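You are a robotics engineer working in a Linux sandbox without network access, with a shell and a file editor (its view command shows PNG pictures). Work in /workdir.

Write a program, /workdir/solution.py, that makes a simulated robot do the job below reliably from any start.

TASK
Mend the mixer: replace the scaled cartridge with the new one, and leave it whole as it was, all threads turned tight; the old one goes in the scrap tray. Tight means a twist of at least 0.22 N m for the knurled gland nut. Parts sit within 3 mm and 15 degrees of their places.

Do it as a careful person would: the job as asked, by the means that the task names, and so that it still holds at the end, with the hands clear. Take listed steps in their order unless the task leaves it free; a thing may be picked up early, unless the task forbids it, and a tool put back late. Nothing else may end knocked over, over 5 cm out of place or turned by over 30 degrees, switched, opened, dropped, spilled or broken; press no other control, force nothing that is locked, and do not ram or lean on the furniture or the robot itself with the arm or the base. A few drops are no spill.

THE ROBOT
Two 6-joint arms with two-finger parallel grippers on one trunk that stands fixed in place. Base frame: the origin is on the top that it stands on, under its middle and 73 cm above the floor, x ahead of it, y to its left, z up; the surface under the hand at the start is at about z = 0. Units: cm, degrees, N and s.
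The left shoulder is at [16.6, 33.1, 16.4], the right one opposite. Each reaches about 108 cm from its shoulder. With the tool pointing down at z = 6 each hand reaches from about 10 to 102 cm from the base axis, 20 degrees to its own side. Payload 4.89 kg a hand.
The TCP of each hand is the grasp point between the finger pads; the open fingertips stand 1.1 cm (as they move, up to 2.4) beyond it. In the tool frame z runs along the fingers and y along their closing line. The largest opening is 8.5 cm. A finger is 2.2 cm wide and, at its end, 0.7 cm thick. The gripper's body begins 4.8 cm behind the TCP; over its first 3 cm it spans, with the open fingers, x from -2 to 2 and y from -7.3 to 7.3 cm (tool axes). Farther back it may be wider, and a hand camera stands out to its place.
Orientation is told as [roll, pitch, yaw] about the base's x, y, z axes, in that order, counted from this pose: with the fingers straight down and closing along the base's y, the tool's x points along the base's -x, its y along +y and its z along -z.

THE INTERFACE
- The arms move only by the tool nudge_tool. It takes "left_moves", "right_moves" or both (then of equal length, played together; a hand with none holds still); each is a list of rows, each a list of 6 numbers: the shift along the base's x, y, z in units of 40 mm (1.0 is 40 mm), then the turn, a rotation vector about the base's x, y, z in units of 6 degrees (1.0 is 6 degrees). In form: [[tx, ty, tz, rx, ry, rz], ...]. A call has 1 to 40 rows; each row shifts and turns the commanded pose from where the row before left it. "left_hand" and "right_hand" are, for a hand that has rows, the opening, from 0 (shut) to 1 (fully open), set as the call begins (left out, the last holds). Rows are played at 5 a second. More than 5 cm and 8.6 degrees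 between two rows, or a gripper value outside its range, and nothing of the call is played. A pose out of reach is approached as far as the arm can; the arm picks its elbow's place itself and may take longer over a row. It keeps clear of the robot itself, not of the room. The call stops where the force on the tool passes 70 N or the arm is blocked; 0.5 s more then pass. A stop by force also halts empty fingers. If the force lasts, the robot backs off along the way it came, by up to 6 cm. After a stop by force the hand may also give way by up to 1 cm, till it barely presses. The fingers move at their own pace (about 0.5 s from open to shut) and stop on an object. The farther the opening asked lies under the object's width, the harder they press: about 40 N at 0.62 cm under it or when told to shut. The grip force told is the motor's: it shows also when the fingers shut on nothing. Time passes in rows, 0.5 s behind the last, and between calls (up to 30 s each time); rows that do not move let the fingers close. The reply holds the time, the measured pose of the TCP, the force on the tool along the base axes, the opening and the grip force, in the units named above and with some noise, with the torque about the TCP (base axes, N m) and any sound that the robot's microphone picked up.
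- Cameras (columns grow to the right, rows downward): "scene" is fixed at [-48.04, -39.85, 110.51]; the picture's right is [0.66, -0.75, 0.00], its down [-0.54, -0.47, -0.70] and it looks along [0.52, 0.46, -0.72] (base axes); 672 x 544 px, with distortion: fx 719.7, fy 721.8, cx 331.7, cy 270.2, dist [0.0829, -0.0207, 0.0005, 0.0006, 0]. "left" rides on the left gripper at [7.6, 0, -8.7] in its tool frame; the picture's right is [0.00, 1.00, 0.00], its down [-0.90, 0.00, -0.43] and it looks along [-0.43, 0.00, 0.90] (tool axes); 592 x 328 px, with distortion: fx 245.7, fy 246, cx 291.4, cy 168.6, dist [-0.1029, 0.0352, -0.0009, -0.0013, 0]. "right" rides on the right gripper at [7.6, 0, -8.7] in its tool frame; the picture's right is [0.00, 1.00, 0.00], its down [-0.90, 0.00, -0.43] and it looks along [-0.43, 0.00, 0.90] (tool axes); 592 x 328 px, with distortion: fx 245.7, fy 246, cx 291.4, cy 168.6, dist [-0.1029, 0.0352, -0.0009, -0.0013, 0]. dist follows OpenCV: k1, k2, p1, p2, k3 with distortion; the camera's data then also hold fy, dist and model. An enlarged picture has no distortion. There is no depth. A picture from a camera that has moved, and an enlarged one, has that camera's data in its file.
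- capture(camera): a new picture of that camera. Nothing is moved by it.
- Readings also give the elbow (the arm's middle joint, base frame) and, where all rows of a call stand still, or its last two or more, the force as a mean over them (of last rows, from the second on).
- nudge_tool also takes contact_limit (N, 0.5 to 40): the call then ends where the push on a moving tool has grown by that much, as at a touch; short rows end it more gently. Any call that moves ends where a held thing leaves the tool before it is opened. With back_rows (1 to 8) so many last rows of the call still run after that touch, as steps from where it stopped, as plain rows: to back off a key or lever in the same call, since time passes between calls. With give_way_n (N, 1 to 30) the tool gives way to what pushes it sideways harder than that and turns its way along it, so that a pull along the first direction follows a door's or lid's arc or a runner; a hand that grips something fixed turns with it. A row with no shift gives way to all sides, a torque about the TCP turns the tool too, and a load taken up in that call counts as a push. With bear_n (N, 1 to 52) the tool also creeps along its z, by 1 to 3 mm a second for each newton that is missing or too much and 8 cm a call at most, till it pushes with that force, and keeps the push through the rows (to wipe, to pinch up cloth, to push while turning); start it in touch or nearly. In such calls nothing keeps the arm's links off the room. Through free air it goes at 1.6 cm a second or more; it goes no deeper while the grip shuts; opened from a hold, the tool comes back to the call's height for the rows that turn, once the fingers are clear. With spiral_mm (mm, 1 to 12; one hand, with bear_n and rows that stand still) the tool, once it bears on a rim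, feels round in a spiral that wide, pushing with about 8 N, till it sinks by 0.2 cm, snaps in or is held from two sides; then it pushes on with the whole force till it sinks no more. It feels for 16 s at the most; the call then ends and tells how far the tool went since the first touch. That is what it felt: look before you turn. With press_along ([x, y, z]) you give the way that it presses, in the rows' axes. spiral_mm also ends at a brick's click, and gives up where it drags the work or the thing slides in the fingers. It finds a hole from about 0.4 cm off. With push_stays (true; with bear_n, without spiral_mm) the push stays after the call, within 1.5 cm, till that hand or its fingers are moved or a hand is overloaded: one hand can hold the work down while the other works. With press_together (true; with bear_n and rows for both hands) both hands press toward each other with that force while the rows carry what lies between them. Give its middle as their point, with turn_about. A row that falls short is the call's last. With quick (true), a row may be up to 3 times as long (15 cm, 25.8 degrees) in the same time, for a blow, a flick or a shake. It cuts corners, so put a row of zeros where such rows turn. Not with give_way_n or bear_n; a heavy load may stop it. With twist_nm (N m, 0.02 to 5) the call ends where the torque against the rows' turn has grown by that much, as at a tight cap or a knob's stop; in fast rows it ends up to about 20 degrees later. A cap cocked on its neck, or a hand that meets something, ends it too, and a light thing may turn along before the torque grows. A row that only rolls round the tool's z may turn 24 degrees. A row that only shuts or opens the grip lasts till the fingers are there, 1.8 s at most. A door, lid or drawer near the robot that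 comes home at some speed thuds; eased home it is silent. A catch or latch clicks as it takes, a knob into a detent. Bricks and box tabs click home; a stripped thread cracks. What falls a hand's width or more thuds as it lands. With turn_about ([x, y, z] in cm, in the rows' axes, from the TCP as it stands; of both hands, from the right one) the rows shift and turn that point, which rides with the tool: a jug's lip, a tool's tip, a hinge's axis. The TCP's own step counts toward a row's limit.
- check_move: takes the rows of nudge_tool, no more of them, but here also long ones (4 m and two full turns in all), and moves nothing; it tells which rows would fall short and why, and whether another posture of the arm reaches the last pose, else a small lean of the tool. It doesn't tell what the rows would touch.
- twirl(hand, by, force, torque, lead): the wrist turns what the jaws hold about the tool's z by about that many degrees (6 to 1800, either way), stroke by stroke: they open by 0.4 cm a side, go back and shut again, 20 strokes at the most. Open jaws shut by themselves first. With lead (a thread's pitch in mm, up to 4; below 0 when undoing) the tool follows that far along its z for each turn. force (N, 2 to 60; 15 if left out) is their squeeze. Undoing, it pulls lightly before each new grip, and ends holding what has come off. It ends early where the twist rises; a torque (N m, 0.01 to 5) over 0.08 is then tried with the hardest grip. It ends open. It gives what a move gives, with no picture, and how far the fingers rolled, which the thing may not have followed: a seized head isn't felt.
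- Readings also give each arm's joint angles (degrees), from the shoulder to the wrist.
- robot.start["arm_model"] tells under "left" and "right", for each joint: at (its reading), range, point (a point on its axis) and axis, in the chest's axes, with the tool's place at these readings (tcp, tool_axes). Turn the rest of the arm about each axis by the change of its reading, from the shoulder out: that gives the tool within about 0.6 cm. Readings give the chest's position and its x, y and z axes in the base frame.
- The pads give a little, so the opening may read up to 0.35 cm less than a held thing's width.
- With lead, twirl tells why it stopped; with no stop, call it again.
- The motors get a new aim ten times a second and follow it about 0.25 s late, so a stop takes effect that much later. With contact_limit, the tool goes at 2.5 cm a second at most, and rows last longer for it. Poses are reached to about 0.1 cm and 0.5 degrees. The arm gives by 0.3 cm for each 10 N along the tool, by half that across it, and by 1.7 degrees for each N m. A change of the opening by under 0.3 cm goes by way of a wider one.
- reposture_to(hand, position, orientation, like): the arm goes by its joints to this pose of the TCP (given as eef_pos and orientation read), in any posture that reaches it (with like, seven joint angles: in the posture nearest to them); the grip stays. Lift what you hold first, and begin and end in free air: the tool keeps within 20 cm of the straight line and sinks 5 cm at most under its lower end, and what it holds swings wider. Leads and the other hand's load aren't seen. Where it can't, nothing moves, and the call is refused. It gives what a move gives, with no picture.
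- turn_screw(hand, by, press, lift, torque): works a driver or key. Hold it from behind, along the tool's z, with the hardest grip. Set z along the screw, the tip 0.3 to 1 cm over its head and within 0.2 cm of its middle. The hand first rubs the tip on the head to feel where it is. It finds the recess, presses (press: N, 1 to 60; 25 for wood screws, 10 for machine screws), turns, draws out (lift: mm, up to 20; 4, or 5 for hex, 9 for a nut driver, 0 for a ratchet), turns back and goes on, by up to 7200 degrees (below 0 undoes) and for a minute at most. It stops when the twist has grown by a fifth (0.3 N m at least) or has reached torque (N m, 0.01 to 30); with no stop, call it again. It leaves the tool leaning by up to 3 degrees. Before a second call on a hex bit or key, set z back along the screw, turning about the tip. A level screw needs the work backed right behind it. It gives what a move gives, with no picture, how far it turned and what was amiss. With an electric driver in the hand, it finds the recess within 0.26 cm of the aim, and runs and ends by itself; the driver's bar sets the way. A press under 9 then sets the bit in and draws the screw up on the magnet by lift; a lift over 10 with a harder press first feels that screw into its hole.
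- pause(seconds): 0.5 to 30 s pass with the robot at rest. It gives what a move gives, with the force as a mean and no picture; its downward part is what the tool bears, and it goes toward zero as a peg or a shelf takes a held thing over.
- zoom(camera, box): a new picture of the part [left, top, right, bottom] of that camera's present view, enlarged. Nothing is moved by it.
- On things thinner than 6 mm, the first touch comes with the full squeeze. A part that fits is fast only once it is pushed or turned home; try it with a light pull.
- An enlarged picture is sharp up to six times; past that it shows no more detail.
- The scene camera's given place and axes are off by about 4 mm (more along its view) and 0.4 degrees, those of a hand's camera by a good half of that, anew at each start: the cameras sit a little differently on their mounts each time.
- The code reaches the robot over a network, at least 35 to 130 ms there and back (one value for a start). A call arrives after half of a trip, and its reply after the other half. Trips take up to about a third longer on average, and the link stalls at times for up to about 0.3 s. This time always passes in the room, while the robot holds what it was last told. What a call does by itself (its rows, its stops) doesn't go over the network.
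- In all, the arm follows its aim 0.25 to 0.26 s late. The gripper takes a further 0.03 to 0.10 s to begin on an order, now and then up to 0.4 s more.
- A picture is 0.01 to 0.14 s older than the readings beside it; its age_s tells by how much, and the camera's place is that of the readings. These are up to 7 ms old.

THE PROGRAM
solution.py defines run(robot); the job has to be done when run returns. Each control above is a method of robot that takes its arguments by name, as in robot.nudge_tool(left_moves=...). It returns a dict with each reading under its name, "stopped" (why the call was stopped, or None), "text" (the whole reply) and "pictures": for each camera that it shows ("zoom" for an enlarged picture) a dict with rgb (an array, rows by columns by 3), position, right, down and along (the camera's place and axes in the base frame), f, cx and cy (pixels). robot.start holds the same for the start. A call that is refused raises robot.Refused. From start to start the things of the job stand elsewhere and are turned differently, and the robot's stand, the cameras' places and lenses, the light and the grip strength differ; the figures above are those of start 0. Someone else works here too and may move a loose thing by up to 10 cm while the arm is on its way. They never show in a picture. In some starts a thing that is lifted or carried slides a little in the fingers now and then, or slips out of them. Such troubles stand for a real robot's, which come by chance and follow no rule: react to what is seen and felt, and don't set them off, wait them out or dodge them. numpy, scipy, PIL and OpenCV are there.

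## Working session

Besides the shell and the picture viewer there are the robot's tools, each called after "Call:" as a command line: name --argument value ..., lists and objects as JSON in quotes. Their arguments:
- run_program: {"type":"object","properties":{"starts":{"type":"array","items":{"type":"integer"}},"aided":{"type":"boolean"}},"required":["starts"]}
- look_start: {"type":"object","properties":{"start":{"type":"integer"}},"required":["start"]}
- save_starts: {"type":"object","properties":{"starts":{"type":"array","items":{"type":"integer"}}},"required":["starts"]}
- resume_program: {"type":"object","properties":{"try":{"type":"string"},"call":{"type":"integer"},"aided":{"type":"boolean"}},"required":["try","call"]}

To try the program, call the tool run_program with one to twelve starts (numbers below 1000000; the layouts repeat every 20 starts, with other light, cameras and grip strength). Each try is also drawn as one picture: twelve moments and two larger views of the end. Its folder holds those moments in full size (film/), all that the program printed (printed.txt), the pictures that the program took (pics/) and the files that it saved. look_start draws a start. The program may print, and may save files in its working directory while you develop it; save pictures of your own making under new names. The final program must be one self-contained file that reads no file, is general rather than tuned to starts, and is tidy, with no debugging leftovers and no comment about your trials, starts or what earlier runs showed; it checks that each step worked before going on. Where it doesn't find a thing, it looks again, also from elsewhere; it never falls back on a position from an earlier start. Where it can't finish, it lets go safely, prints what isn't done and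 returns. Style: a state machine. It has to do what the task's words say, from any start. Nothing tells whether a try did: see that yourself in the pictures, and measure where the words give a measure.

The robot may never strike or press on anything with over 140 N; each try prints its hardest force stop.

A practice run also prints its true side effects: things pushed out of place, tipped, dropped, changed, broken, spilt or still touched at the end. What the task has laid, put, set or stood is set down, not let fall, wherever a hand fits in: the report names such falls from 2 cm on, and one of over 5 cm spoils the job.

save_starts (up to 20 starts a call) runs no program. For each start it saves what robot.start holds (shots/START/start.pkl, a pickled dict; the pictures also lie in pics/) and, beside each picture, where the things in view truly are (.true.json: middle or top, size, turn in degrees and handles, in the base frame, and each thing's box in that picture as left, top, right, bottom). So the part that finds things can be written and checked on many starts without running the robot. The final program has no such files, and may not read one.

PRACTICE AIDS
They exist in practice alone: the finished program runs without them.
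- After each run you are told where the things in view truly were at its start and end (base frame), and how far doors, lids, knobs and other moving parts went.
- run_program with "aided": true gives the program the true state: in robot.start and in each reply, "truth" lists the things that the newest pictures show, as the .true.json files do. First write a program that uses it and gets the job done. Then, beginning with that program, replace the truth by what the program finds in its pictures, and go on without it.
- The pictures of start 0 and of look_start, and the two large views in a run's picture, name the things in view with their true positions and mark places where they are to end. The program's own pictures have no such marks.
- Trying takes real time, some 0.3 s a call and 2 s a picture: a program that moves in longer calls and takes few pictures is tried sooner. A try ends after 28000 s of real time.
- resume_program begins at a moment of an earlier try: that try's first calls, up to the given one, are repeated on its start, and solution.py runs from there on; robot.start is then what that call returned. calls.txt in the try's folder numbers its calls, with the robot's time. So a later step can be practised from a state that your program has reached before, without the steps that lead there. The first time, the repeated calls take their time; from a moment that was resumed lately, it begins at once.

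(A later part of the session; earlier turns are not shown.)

Call:
run_program --starts '[441,443,444,445,446,448,449,450,451,452,455,458]' --aided true

```text
start 441: the program ran to its end; ended at 787 s after 650 calls; force stops 0; side effects: none; picture: runs/046_start441/film.png
truly, at the start (base frame, cm): new cartridge middle [30.3, 0.4, 3.2], turned -23.0 degrees; mixer lever middle [22.0, 10.0, 10.0], turned -90.0 degrees; chrome dome middle [24.0, 10.0, 6.9], turned -90.0 degrees; scrap tray top [20.3, -5.6, 0.4], turned -105.0 degrees; mixer leaflet middle [49.1, 6.5, 13.3], turned -100.0 degrees; scrap tray middle [20.3, -5.6, 1.3], turned -105.0 degrees
truly, at the end (base frame, cm): new cartridge middle [24.0, 10.0, 7.2], turned -90.0 degrees; mixer lever middle [22.1, 10.0, 10.0], turned -90.0 degrees; chrome dome middle [24.0, 10.0, 6.9], turned -90.0 degrees; scaled cartridge middle [20.5, -5.5, 3.6], turned 31.0 degrees; scrap tray top [20.2, -5.6, 0.4], turned -105.0 degrees; mixer leaflet middle [49.2, 6.5, 13.3], turned -100.0 degrees; scrap tray middle [20.2, -5.6, 1.3], turned -105.0 degrees
[177] The scaled cartridge slipped from the fingers.
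[352] HEM ring by dome
[352] The pressure ring slipped from the fingers.
[358] MAKE WAY -> dome APPROACH
[381] MAKE WAY -> lever APPROACH
[567] The gland nut took a twist of 0.32 N m.
[591] The dome slipped from the fingers.
[650] Done: the mixer is whole with its new cartridge, and the scaled one is in the tray.
[650] t 786.8 real 1165 extra: reco:scaled-tra#177 sear:scaled-tra#180 ap gr li se sear:scaled-tra#209 ap gr li se re ch appr:scaled-tra#286 grip:scaled-tra#293 lift:scaled-tra#296 set_:scaled-tra#299 re ch reco:ring-mix#352 sear:ring-mix#355 ap ap gr li ap reco:dome-mix#591 sear:dome-mix#594 ap gr li in

start 443: the program ran to its end; ended at 746 s after 581 calls; force stops 0; side effects: none; picture: runs/046_start443/film.png
truly, at the start (base frame, cm): new cartridge middle [32.2, -2.4, 3.2], turned 123.0 degrees; mixer lever middle [32.0, 15.0, 10.0], turned -90.0 degrees; chrome dome middle [34.0, 15.0, 6.9], turned -90.0 degrees; scrap tray top [24.5, -13.9, 0.4], turned -55.0 degrees; mixer leaflet middle [55.2, 19.3, 13.3], turned -74.0 degrees; scrap tray middle [24.5, -13.9, 1.3], turned -55.0 degrees
truly, at the end (base frame, cm): mixer lever middle [32.1, 15.0, 10.0], turned -90.0 degrees; chrome dome middle [34.0, 15.0, 6.9], turned -94.0 degrees; scaled cartridge middle [24.5, -13.6, 3.6], turned -111.0 degrees; scrap tray top [24.5, -13.9, 0.4], turned -55.0 degrees; mixer leaflet middle [55.2, 19.3, 13.3], turned -74.0 degrees; scrap tray middle [24.5, -13.9, 1.3], turned -55.0 degrees
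[88] The dome slipped from the fingers.
[161] The pressure ring slipped from the fingers.
[183] HEM scaled by lever
[183] The scaled cartridge slipped from the fingers.
[193] MAKE WAY -> lever APPROACH
[281] HEM ring by lever
[281] The pressure ring slipped from the fingers.
[291] MAKE WAY -> lever APPROACH
[459] The gland nut took a twist of 0.29 N m.
[482] The dome slipped from the fingers.
[499] The dome slipped from the fingers.
[581] Done: the mixer is whole with its new cartridge, and the scaled one is in the tray.
[581] t 745.6 real 1046 extra: reco:dome-tab#88 sear:dome-tab#91 se reco:ring-tab#161 sear:ring-tab#164 reco:scaled-tra#183 sear:scaled-tra#186 ap ap gr li se reco:ring-mix#281 sear:ring-mix#284 ap ap gr li reco:dome-mix#482 sear:dome-mix#485 ap gr li reco:dome-mix#499 sear:dome-mix#502 ap gr li appr:dome-mix#528 grip:dome-mix#535 lift:dome-mix#539 in re ch

start 444: the program ran to its end; ended at 815 s after 606 calls; force stops 0; side effects: none; picture: runs/046_start444/film.png
truly, at the start (base frame, cm): new cartridge middle [12.4, -7.9, 3.2], turned -108.0 degrees; mixer lever middle [27.0, 10.0, 10.0], turned -90.0 degrees; chrome dome middle [29.0, 10.0, 6.9], turned -90.0 degrees; scrap tray top [28.6, -5.0, 0.4], turned 8.0 degrees; mixer leaflet middle [56.4, 0.1, 13.3], turned -88.0 degrees; scrap tray middle [28.6, -5.0, 1.3], turned 8.0 degrees
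truly, at the end (base frame, cm): mixer lever middle [27.1, 10.0, 10.0], turned -90.0 degrees; chrome dome middle [29.0, 10.0, 6.9], turned -133.0 degrees; scaled cartridge middle [28.5, -5.0, 3.6], turned 128.0 degrees; scrap tray top [28.6, -5.0, 0.4], turned 8.0 degrees; scrap tray middle [28.6, -5.0, 1.3], turned 8.0 degrees; mixer leaflet middle [56.4, 0.1, 13.3], turned -88.0 degrees
[67] The lever slipped from the fingers.
[187] HEM scaled by nut
[187] The scaled cartridge slipped from the fingers.
[198] MAKE WAY -> nut APPROACH
[222] MAKE WAY -> dome APPROACH
[312] The pressure ring slipped from the fingers.
[488] The gland nut took a twist of 0.26 N m.
[517] The gland nut took a twist of 0.28 N m.
[538] The dome slipped from the fingers.
[606] Done: the mixer is whole with its new cartridge, and the scaled one is in the tray.
[606] t 814.5 real 1161 extra: reco:lever-tab#67 sear:lever-tab#70 reco:scaled-tra#187 sear:scaled-tra#190 ap ap gr li se ap reco:ring-mix#312 sear:ring-mix#315 ap gr li in sc ti reco:dome-mix#538 sear:dome-mix#541 ap gr li in

start 445: the program ran to its end; ended at 900 s after 666 calls; force stops 0; side effects: none; picture: runs/046_start445/film.png
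truly, at the start (base frame, cm): new cartridge middle [22.0, -6.4, 3.2], turned -164.0 degrees; mixer lever middle [32.0, 5.0, 10.0], turned -90.0 degrees; chrome dome middle [34.0, 5.0, 6.9], turned -90.0 degrees; scrap tray top [35.9, -16.3, 0.4], turned 29.0 degrees; mixer leaflet middle [60.2, 4.6, 13.3], turned -86.0 degrees; scrap tray middle [35.9, -16.3, 1.3], turned 29.0 degrees
truly, at the end (base frame, cm): mixer lever middle [32.0, 5.0, 10.0], turned -90.0 degrees; chrome dome middle [34.0, 5.0, 6.9], turned -89.0 degrees; scaled cartridge middle [36.0, -16.0, 3.6], turned -147.0 degrees; scrap tray top [35.9, -16.3, 0.4], turned 29.0 degrees; mixer leaflet middle [60.2, 4.6, 13.3], turned -86.0 degrees; scrap tray middle [35.9, -16.3, 1.3], turned 29.0 degrees
[62] The lever slipped from the fingers.
[210] The pressure ring slipped from the fingers.
[232] HEM scaled by dome
[232] The scaled cartridge slipped from the fingers.
[242] MAKE WAY -> dome APPROACH
[277] The scaled cartridge slipped from the fingers.
[350] HEM ring by lever
[350] The pressure ring slipped from the fingers.
[356] MAKE WAY -> lever APPROACH
[379] MAKE WAY -> nut APPROACH
[456] The gland nut slipped from the fingers.
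[591] The gland nut took a twist of 0.31 N m.
[634] The lever slipped from the fingers.
[666] Done: the mixer is whole with its new cartridge, and the scaled one is in the tray.
[666] t 899.5 real 1177 extra: reco:lever-tab#62 sear:lever-tab#65 ap gr li se sear:lever-tab#91 ap gr li se re ch reco:ring-tab#210 sear:ring-tab#213 reco:scaled-tra#232 sear:scaled-tra#235 ap ap gr li se reco:scaled-tra#277 sear:scaled-tra#280 ap gr li reco:ring-mix#350 sear:ring-mix#353 ap ap gr li ap ap reco:nut-mix#456 sear:nut-mix#459 ap gr li in reco:lever-mix#634 sear:lever-mix#637 ap gr li

start 446: the program ran to its end; ended at 1047 s after 654 calls; force stops 0; side effects: none; picture: runs/046_start446/film.png
truly, at the start (base frame, cm): new cartridge middle [14.9, 3.9, 3.2], turned -138.0 degrees; mixer lever middle [22.0, 20.0, 10.0], turned -90.0 degrees; chrome dome middle [24.0, 20.0, 6.9], turned -90.0 degrees; scrap tray top [27.2, -2.4, 0.4], turned 5.0 degrees; mixer leaflet middle [45.9, 20.9, 13.3], turned -88.0 degrees; scrap tray middle [27.2, -2.4, 1.3], turned 5.0 degrees
truly, at the end (base frame, cm): new cartridge middle [14.9, 3.9, 3.2], turned -138.0 degrees; mixer lever middle [39.2, -8.0, 1.1], turned -120.0 degrees; knurled gland nut middle [24.0, 20.0, 7.4], turned 106.0 degrees; chrome dome middle [31.0, -15.0, 1.9], turned -120.0 degrees; scaled cartridge middle [24.0, 20.0, 7.2], turned -90.0 degrees; scrap tray top [27.2, -2.4, 0.4], turned 5.0 degrees; scrap tray middle [27.2, -2.4, 1.3], turned 5.0 degrees; mixer leaflet middle [45.9, 20.9, 13.3], turned -88.0 degrees
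[132] The gland nut slipped from the fingers.
[653] Gave up: step SEARCH failed 14 times.
[654] Not done: gland nut standing on the table; pressure ring standing on the table; scaled cartridge in the scrap tray; new cartridge fitted to the mixer; pressure ring fitted to the mixer; gland nut fitted to the mixer; dome fitted to the mixer; lever fitted to the mixer.
[654] t 1047.1 real 1289 extra: reco:nut-tab#132 sear:nut-tab#135 sear:nut-tab#170 sear:nut-tab#205 sear:nut-tab#242 sear:nut-tab#283 sear:nut-tab#321 sear:nut-tab#356 sear:nut-tab#393 sear:nut-tab#430 sear:nut-tab#465 sear:nut-tab#499 sear:nut-tab#537 sear:nut-tab#575 sear:nut-tab#614

start 448: the program ran to its end; ended at 710 s after 529 calls; force stops 0; side effects: none; picture: runs/046_start448/film.png
truly, at the start (base frame, cm): new cartridge middle [29.1, 8.8, 3.2], turned 67.0 degrees; mixer lever middle [27.0, 20.0, 10.0], turned -90.0 degrees; chrome dome middle [29.0, 20.0, 6.9], turned -90.0 degrees; scrap tray top [29.1, -13.8, 0.4], turned -68.0 degrees; mixer leaflet middle [49.6, 15.9, 13.3], turned -90.0 degrees; scrap tray middle [29.1, -13.8, 1.3], turned -68.0 degrees
truly, at the end (base frame, cm): mixer lever middle [27.0, 19.9, 10.0], turned -90.0 degrees; chrome dome middle [29.0, 20.0, 6.9], turned -89.0 degrees; scaled cartridge middle [29.0, -13.5, 3.6], turned 55.0 degrees; scrap tray top [29.1, -13.8, 0.4], turned -68.0 degrees; mixer leaflet middle [49.6, 15.9, 13.3], turned -90.0 degrees; scrap tray middle [29.1, -13.8, 1.3], turned -68.0 degrees
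[63] The lever slipped from the fingers.
[160] The pressure ring slipped from the fingers.
[183] HEM scaled by nut
[183] The scaled cartridge slipped from the fingers.
[193] MAKE WAY -> nut APPROACH
[283] HEM ring by lever
[283] The pressure ring slipped from the fingers.
[293] MAKE WAY -> lever APPROACH
[354] The gland nut slipped from the fingers.
[472] The gland nut took a twist of 0.34 N m.
[529] Done: the mixer is whole with its new cartridge, and the scaled one is in the tray.
[529] t 709.5 real 985 extra: reco:lever-tab#63 sear:lever-tab#66 reco:ring-tab#160 sear:ring-tab#163 reco:scaled-tra#183 sear:scaled-tra#186 ap ap gr li se reco:ring-mix#283 sear:ring-mix#286 ap ap gr li reco:nut-mix#354 sear:nut-mix#357 ap gr li

start 449: the program ran to its end; ended at 998 s after 768 calls; force stops 0; side effects: none; picture: runs/046_start449/film.png
truly, at the start (base frame, cm): new cartridge middle [24.0, -29.6, 3.2], turned -174.0 degrees; mixer lever middle [27.0, 5.0, 10.0], turned -90.0 degrees; chrome dome middle [29.0, 5.0, 6.9], turned -90.0 degrees; scrap tray top [34.5, -26.9, 0.4], turned -87.0 degrees; mixer leaflet middle [53.3, 9.3, 13.3], turned -100.0 degrees; scrap tray middle [34.5, -26.9, 1.3], turned -87.0 degrees
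truly, at the end (base frame, cm): mixer lever middle [27.0, 5.0, 10.0], turned -90.0 degrees; chrome dome middle [29.0, 5.0, 6.9], turned -89.0 degrees; scaled cartridge middle [34.6, -27.0, 3.6], turned -14.0 degrees; scrap tray top [34.5, -26.9, 0.4], turned -87.0 degrees; mixer leaflet middle [53.3, 9.3, 13.3], turned -100.0 degrees; scrap tray middle [34.5, -26.9, 1.3], turned -87.0 degrees
[177] The scaled cartridge slipped from the fingers.
[314] The new cartridge slipped from the fingers.
[415] The pressure ring slipped from the fingers.
[438] HEM ring by scaled
[438] The pressure ring slipped from the fingers.
[448] MAKE WAY -> scaled APPROACH
[621] The gland nut took a twist of 0.27 N m.
[637] The dome slipped from the fingers.
[768] Done: the mixer is whole with its new cartridge, and the scaled one is in the tray.
[768] t 997.7 real 1358 extra: reco:scaled-tra#177 sear:scaled-tra#180 ap gr li se sear:scaled-tra#212 ap gr li se re ch appr:scaled-tra#252 grip:scaled-tra#259 lift:scaled-tra#262 set_:scaled-tra#265 re ch reco:new-mix#314 sear:new-mix#317 ap gr li ap gr li in re ch ap reco:ring-mix#415 sear:ring-mix#418 ap gr li reco:ring-mix#438 sear:ring-mix#441 appr:ring-mix#448 appr:scaled-tab#448 gr li reco:dome-mix#637 sear:dome-mix#640 ap gr li ap gr li se re ch ap gr li se re ch appr:lever-mix#741 grip:lever-mix#748 lift:lever-mix#752 rele:lever-mix#764 chec:lever-mix#766

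start 450: the program ran to its end; ended at 871 s after 636 calls; force stops 0; side effects: none; picture: runs/046_start450/film.png
truly, at the start (base frame, cm): new cartridge middle [9.9, 2.1, 3.2], turned 169.0 degrees; mixer lever middle [22.0, 15.0, 10.0], turned -90.0 degrees; chrome dome middle [24.0, 15.0, 6.9], turned -90.0 degrees; scrap tray top [18.9, -10.8, 0.4], turned -122.0 degrees; mixer leaflet middle [40.5, 18.8, 13.3], turned -86.0 degrees; scrap tray middle [18.9, -10.8, 1.3], turned -122.0 degrees
truly, at the end (base frame, cm): mixer lever middle [22.1, 15.0, 10.0], turned -90.0 degrees; chrome dome middle [24.0, 15.0, 6.9], turned -89.0 degrees; scaled cartridge middle [19.0, -11.1, 3.6], turned 43.0 degrees; scrap tray top [18.9, -11.0, 0.4], turned -123.0 degrees; mixer leaflet middle [40.5, 18.8, 13.3], turned -86.0 degrees; scrap tray middle [18.9, -11.0, 1.3], turned -123.0 degrees
[183] HEM scaled by dome
[183] The scaled cartridge slipped from the fingers.
[196] MAKE WAY -> dome APPROACH
[220] MAKE WAY -> ring APPROACH
[310] HEM ring by scaled
[310] The pressure ring slipped from the fingers.
[320] MAKE WAY -> scaled APPROACH
[411] The gland nut slipped from the fingers.
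[552] The gland nut took a twist of 0.34 N m.
[605] The lever slipped from the fingers.
[636] Done: the mixer is whole with its new cartridge, and the scaled one is in the tray.
[636] t 870.5 real 1178 extra: reco:scaled-tra#183 sear:scaled-tra#186 ap ap gr li se ap reco:ring-mix#310 sear:ring-mix#313 ap ap gr li reco:nut-mix#411 sear:nut-mix#414 ap gr li in reco:lever-mix#605 sear:lever-mix#608 ap gr li in

start 451: the program ran to its end; ended at 780 s after 564 calls; force stops 0; side effects: none; picture: runs/046_start451/film.png
truly, at the start (base frame, cm): new cartridge middle [20.2, 1.1, 3.2], turned 40.0 degrees; mixer lever middle [32.0, 5.0, 10.0], turned -90.0 degrees; chrome dome middle [34.0, 5.0, 6.9], turned -90.0 degrees; mixer leaflet middle [54.7, 9.6, 13.3], turned -94.0 degrees; scrap tray middle [33.5, -22.1, 1.3], turned -170.0 degrees
truly, at the end (base frame, cm): mixer lever middle [32.1, 5.0, 10.0], turned -90.0 degrees; chrome dome middle [34.0, 5.0, 6.9], turned -90.0 degrees; scaled cartridge middle [33.5, -21.9, 3.6], turned -51.0 degrees; scrap tray top [33.5, -22.1, 0.4], turned -170.0 degrees; mixer leaflet middle [54.7, 9.6, 13.3], turned -94.0 degrees; scrap tray middle [33.5, -22.1, 1.3], turned -170.0 degrees
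[161] The pressure ring slipped from the fingers.
[184] HEM scaled by dome
[184] The scaled cartridge slipped from the fingers.
[190] MAKE WAY -> dome APPROACH
[279] HEM ring by nut
[279] The pressure ring slipped from the fingers.
[289] MAKE WAY -> nut APPROACH
[416] The gland nut took a twist of 0.33 N m.
[440] The dome slipped from the fingers.
[492] The lever slipped from the fingers.
[564] Done: the mixer is whole with its new cartridge, and the scaled one is in the tray.
[564] t 779.5 real 1094 extra: reco:ring-tab#161 sear:ring-tab#164 reco:scaled-tra#184 sear:scaled-tra#187 ap ap gr li se reco:ring-mix#279 sear:ring-mix#282 ap ap gr li reco:dome-mix#440 sear:dome-mix#443 ap gr li in reco:lever-mix#492 sear:lever-mix#495 ap gr li in

start 452: the program ran to its end; ended at 956 s after 752 calls; force stops 0; side effects: none; picture: runs/046_start452/film.png
truly, at the start (base frame, cm): new cartridge middle [44.9, 18.1, 3.2], turned 87.0 degrees; mixer lever middle [32.0, 15.0, 10.0], turned -90.0 degrees; chrome dome middle [34.0, 15.0, 6.9], turned -90.0 degrees; scrap tray top [32.2, -14.1, 0.4], turned -79.0 degrees; mixer leaflet middle [59.2, 22.1, 13.3], turned -93.0 degrees; scrap tray middle [32.2, -14.1, 1.3], turned -79.0 degrees
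truly, at the end (base frame, cm): new cartridge middle [34.0, 15.0, 7.2], turned 90.0 degrees; mixer lever middle [32.0, 15.0, 10.0], turned -90.0 degrees; chrome dome middle [34.0, 15.0, 6.9], turned -68.0 degrees; scaled cartridge middle [32.0, -14.1, 3.6], turned -83.0 degrees; scrap tray top [32.1, -14.2, 0.4], turned -78.0 degrees; mixer leaflet middle [59.2, 22.1, 13.3], turned -93.0 degrees; scrap tray middle [32.1, -14.2, 1.3], turned -78.0 degrees
[133] The gland nut slipped from the fingers.
[178] The pressure ring slipped from the fingers.
[221] The scaled cartridge slipped from the fingers.
[295] HEM ring by scaled
[295] The pressure ring slipped from the fingers.
[353] MAKE WAY -> scaled APPROACH
[370] The scaled cartridge slipped from the fingers.
[611] The gland nut took a twist of 0.21 N m.
[658] The gland nut took a twist of 0.33 N m.
[678] The dome slipped from the fingers.
[694] The dome is not seen where it was.
[752] Done: the mixer is whole with its new cartridge, and the scaled one is in the tray.
[752] t 956.1 real 1363 extra: reco:nut-tab#133 sear:nut-tab#136 ap gr li se reco:ring-tab#178 sear:ring-tab#181 ap gr li reco:scaled-tra#221 sear:scaled-tra#224 ap gr li se reco:ring-mix#295 sear:ring-mix#298 ap ap gr li reco:scaled-tab#370 sear:scaled-tab#373 appr:scaled-tab#377 gr li se ap gr li re ch sc ti reco:dome-mix#678 sear:dome-mix#681 ap ap sear:dome-mix#694 appr:dome-mix#699 gr li in

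start 455: the program ran to its end; ended at 828 s after 641 calls; force stops 1, the hardest at 70 N; side effects: none; picture: runs/046_start455/film.png
truly, at the start (base frame, cm): new cartridge middle [20.2, -9.3, 3.2], turned -98.0 degrees; mixer lever middle [22.0, 5.0, 10.0], turned -90.0 degrees; chrome dome middle [24.0, 5.0, 6.9], turned -90.0 degrees; scrap tray top [32.1, -23.5, 0.4], turned -73.0 degrees; mixer leaflet middle [43.7, 14.1, 13.3], turned -72.0 degrees; scrap tray middle [32.1, -23.5, 1.3], turned -73.0 degrees
truly, at the end (base frame, cm): mixer lever middle [22.1, 5.0, 10.0], turned -90.0 degrees; chrome dome middle [24.0, 5.0, 6.9], turned -65.0 degrees; scaled cartridge middle [32.0, -23.5, 3.6], turned -72.0 degrees; scrap tray top [32.1, -23.5, 0.4], turned -73.0 degrees; mixer leaflet middle [43.7, 14.1, 13.3], turned -72.0 degrees; scrap tray middle [32.1, -23.5, 1.3], turned -73.0 degrees
[102] The dome slipped from the fingers.
[199] HEM scaled by dome
[199] The scaled cartridge slipped from the fingers.
[212] MAKE WAY -> dome APPROACH
[235] MAKE WAY -> new APPROACH
[299] The new cartridge slipped from the fingers.
[347] HEM ring by scaled
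[347] The pressure ring slipped from the fingers.
[357] MAKE WAY -> scaled APPROACH
[369] The scaled cartridge slipped from the fingers.
[565] The gland nut took a twist of 0.28 N m.
[582] The dome slipped from the fingers.
[641] Done: the mixer is whole with its new cartridge, and the scaled one is in the tray.
[641] t 827.5 real 1161 extra: sear:dome-tab#78 ap gr reco:dome-tab#102 sear:dome-tab#105 reco:scaled-tra#199 sear:scaled-tra#202 ap ap gr li se ap reco:new-mix#299 sear:new-mix#302 ap gr li in reco:ring-mix#347 sear:ring-mix#350 ap ap gr li reco:scaled-tab#369 sear:scaled-tab#372 appr:scaled-tab#379 gr li reco:dome-mix#582 sear:dome-mix#585 ap gr li

start 458: the program ran to its end; ended at 694 s after 516 calls; force stops 0; side effects: none; picture: runs/046_start458/film.png
truly, at the start (base frame, cm): new cartridge middle [10.5, 0.4, 3.2], turned -16.0 degrees; mixer lever middle [27.0, 15.0, 10.0], turned -90.0 degrees; chrome dome middle [29.0, 15.0, 6.9], turned -90.0 degrees; scrap tray top [24.1, -9.5, 0.4], turned 41.0 degrees; mixer leaflet middle [48.6, 23.8, 13.3], turned -99.0 degrees
truly, at the end (base frame, cm): mixer lever middle [27.0, 15.0, 10.0], turned -90.0 degrees; chrome dome middle [29.0, 15.0, 6.9], turned -59.0 degrees; scaled cartridge middle [24.5, -9.1, 3.6], turned 52.0 degrees; scrap tray top [24.1, -9.5, 0.4], turned 41.0 degrees; mixer leaflet middle [48.6, 23.8, 13.3], turned -99.0 degrees; scrap tray middle [24.1, -9.5, 1.3], turned 41.0 degrees
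[91] The dome slipped from the fingers.
[191] HEM scaled by ring
[191] The scaled cartridge slipped from the fingers.
[201] MAKE WAY -> ring APPROACH
[290] The pressure ring slipped from the fingers.
[338] The gland nut slipped from the fingers.
[461] The gland nut took a twist of 0.33 N m.
[516] Done: the mixer is whole with its new cartridge, and the scaled one is in the tray.
[516] t 693.8 real 946 extra: reco:dome-tab#91 sear:dome-tab#94 reco:scaled-tra#191 sear:scaled-tra#194 ap ap gr li se reco:ring-mix#290 sear:ring-mix#293 ap gr li in reco:nut-mix#338 sear:nut-mix#341 ap gr li in
```

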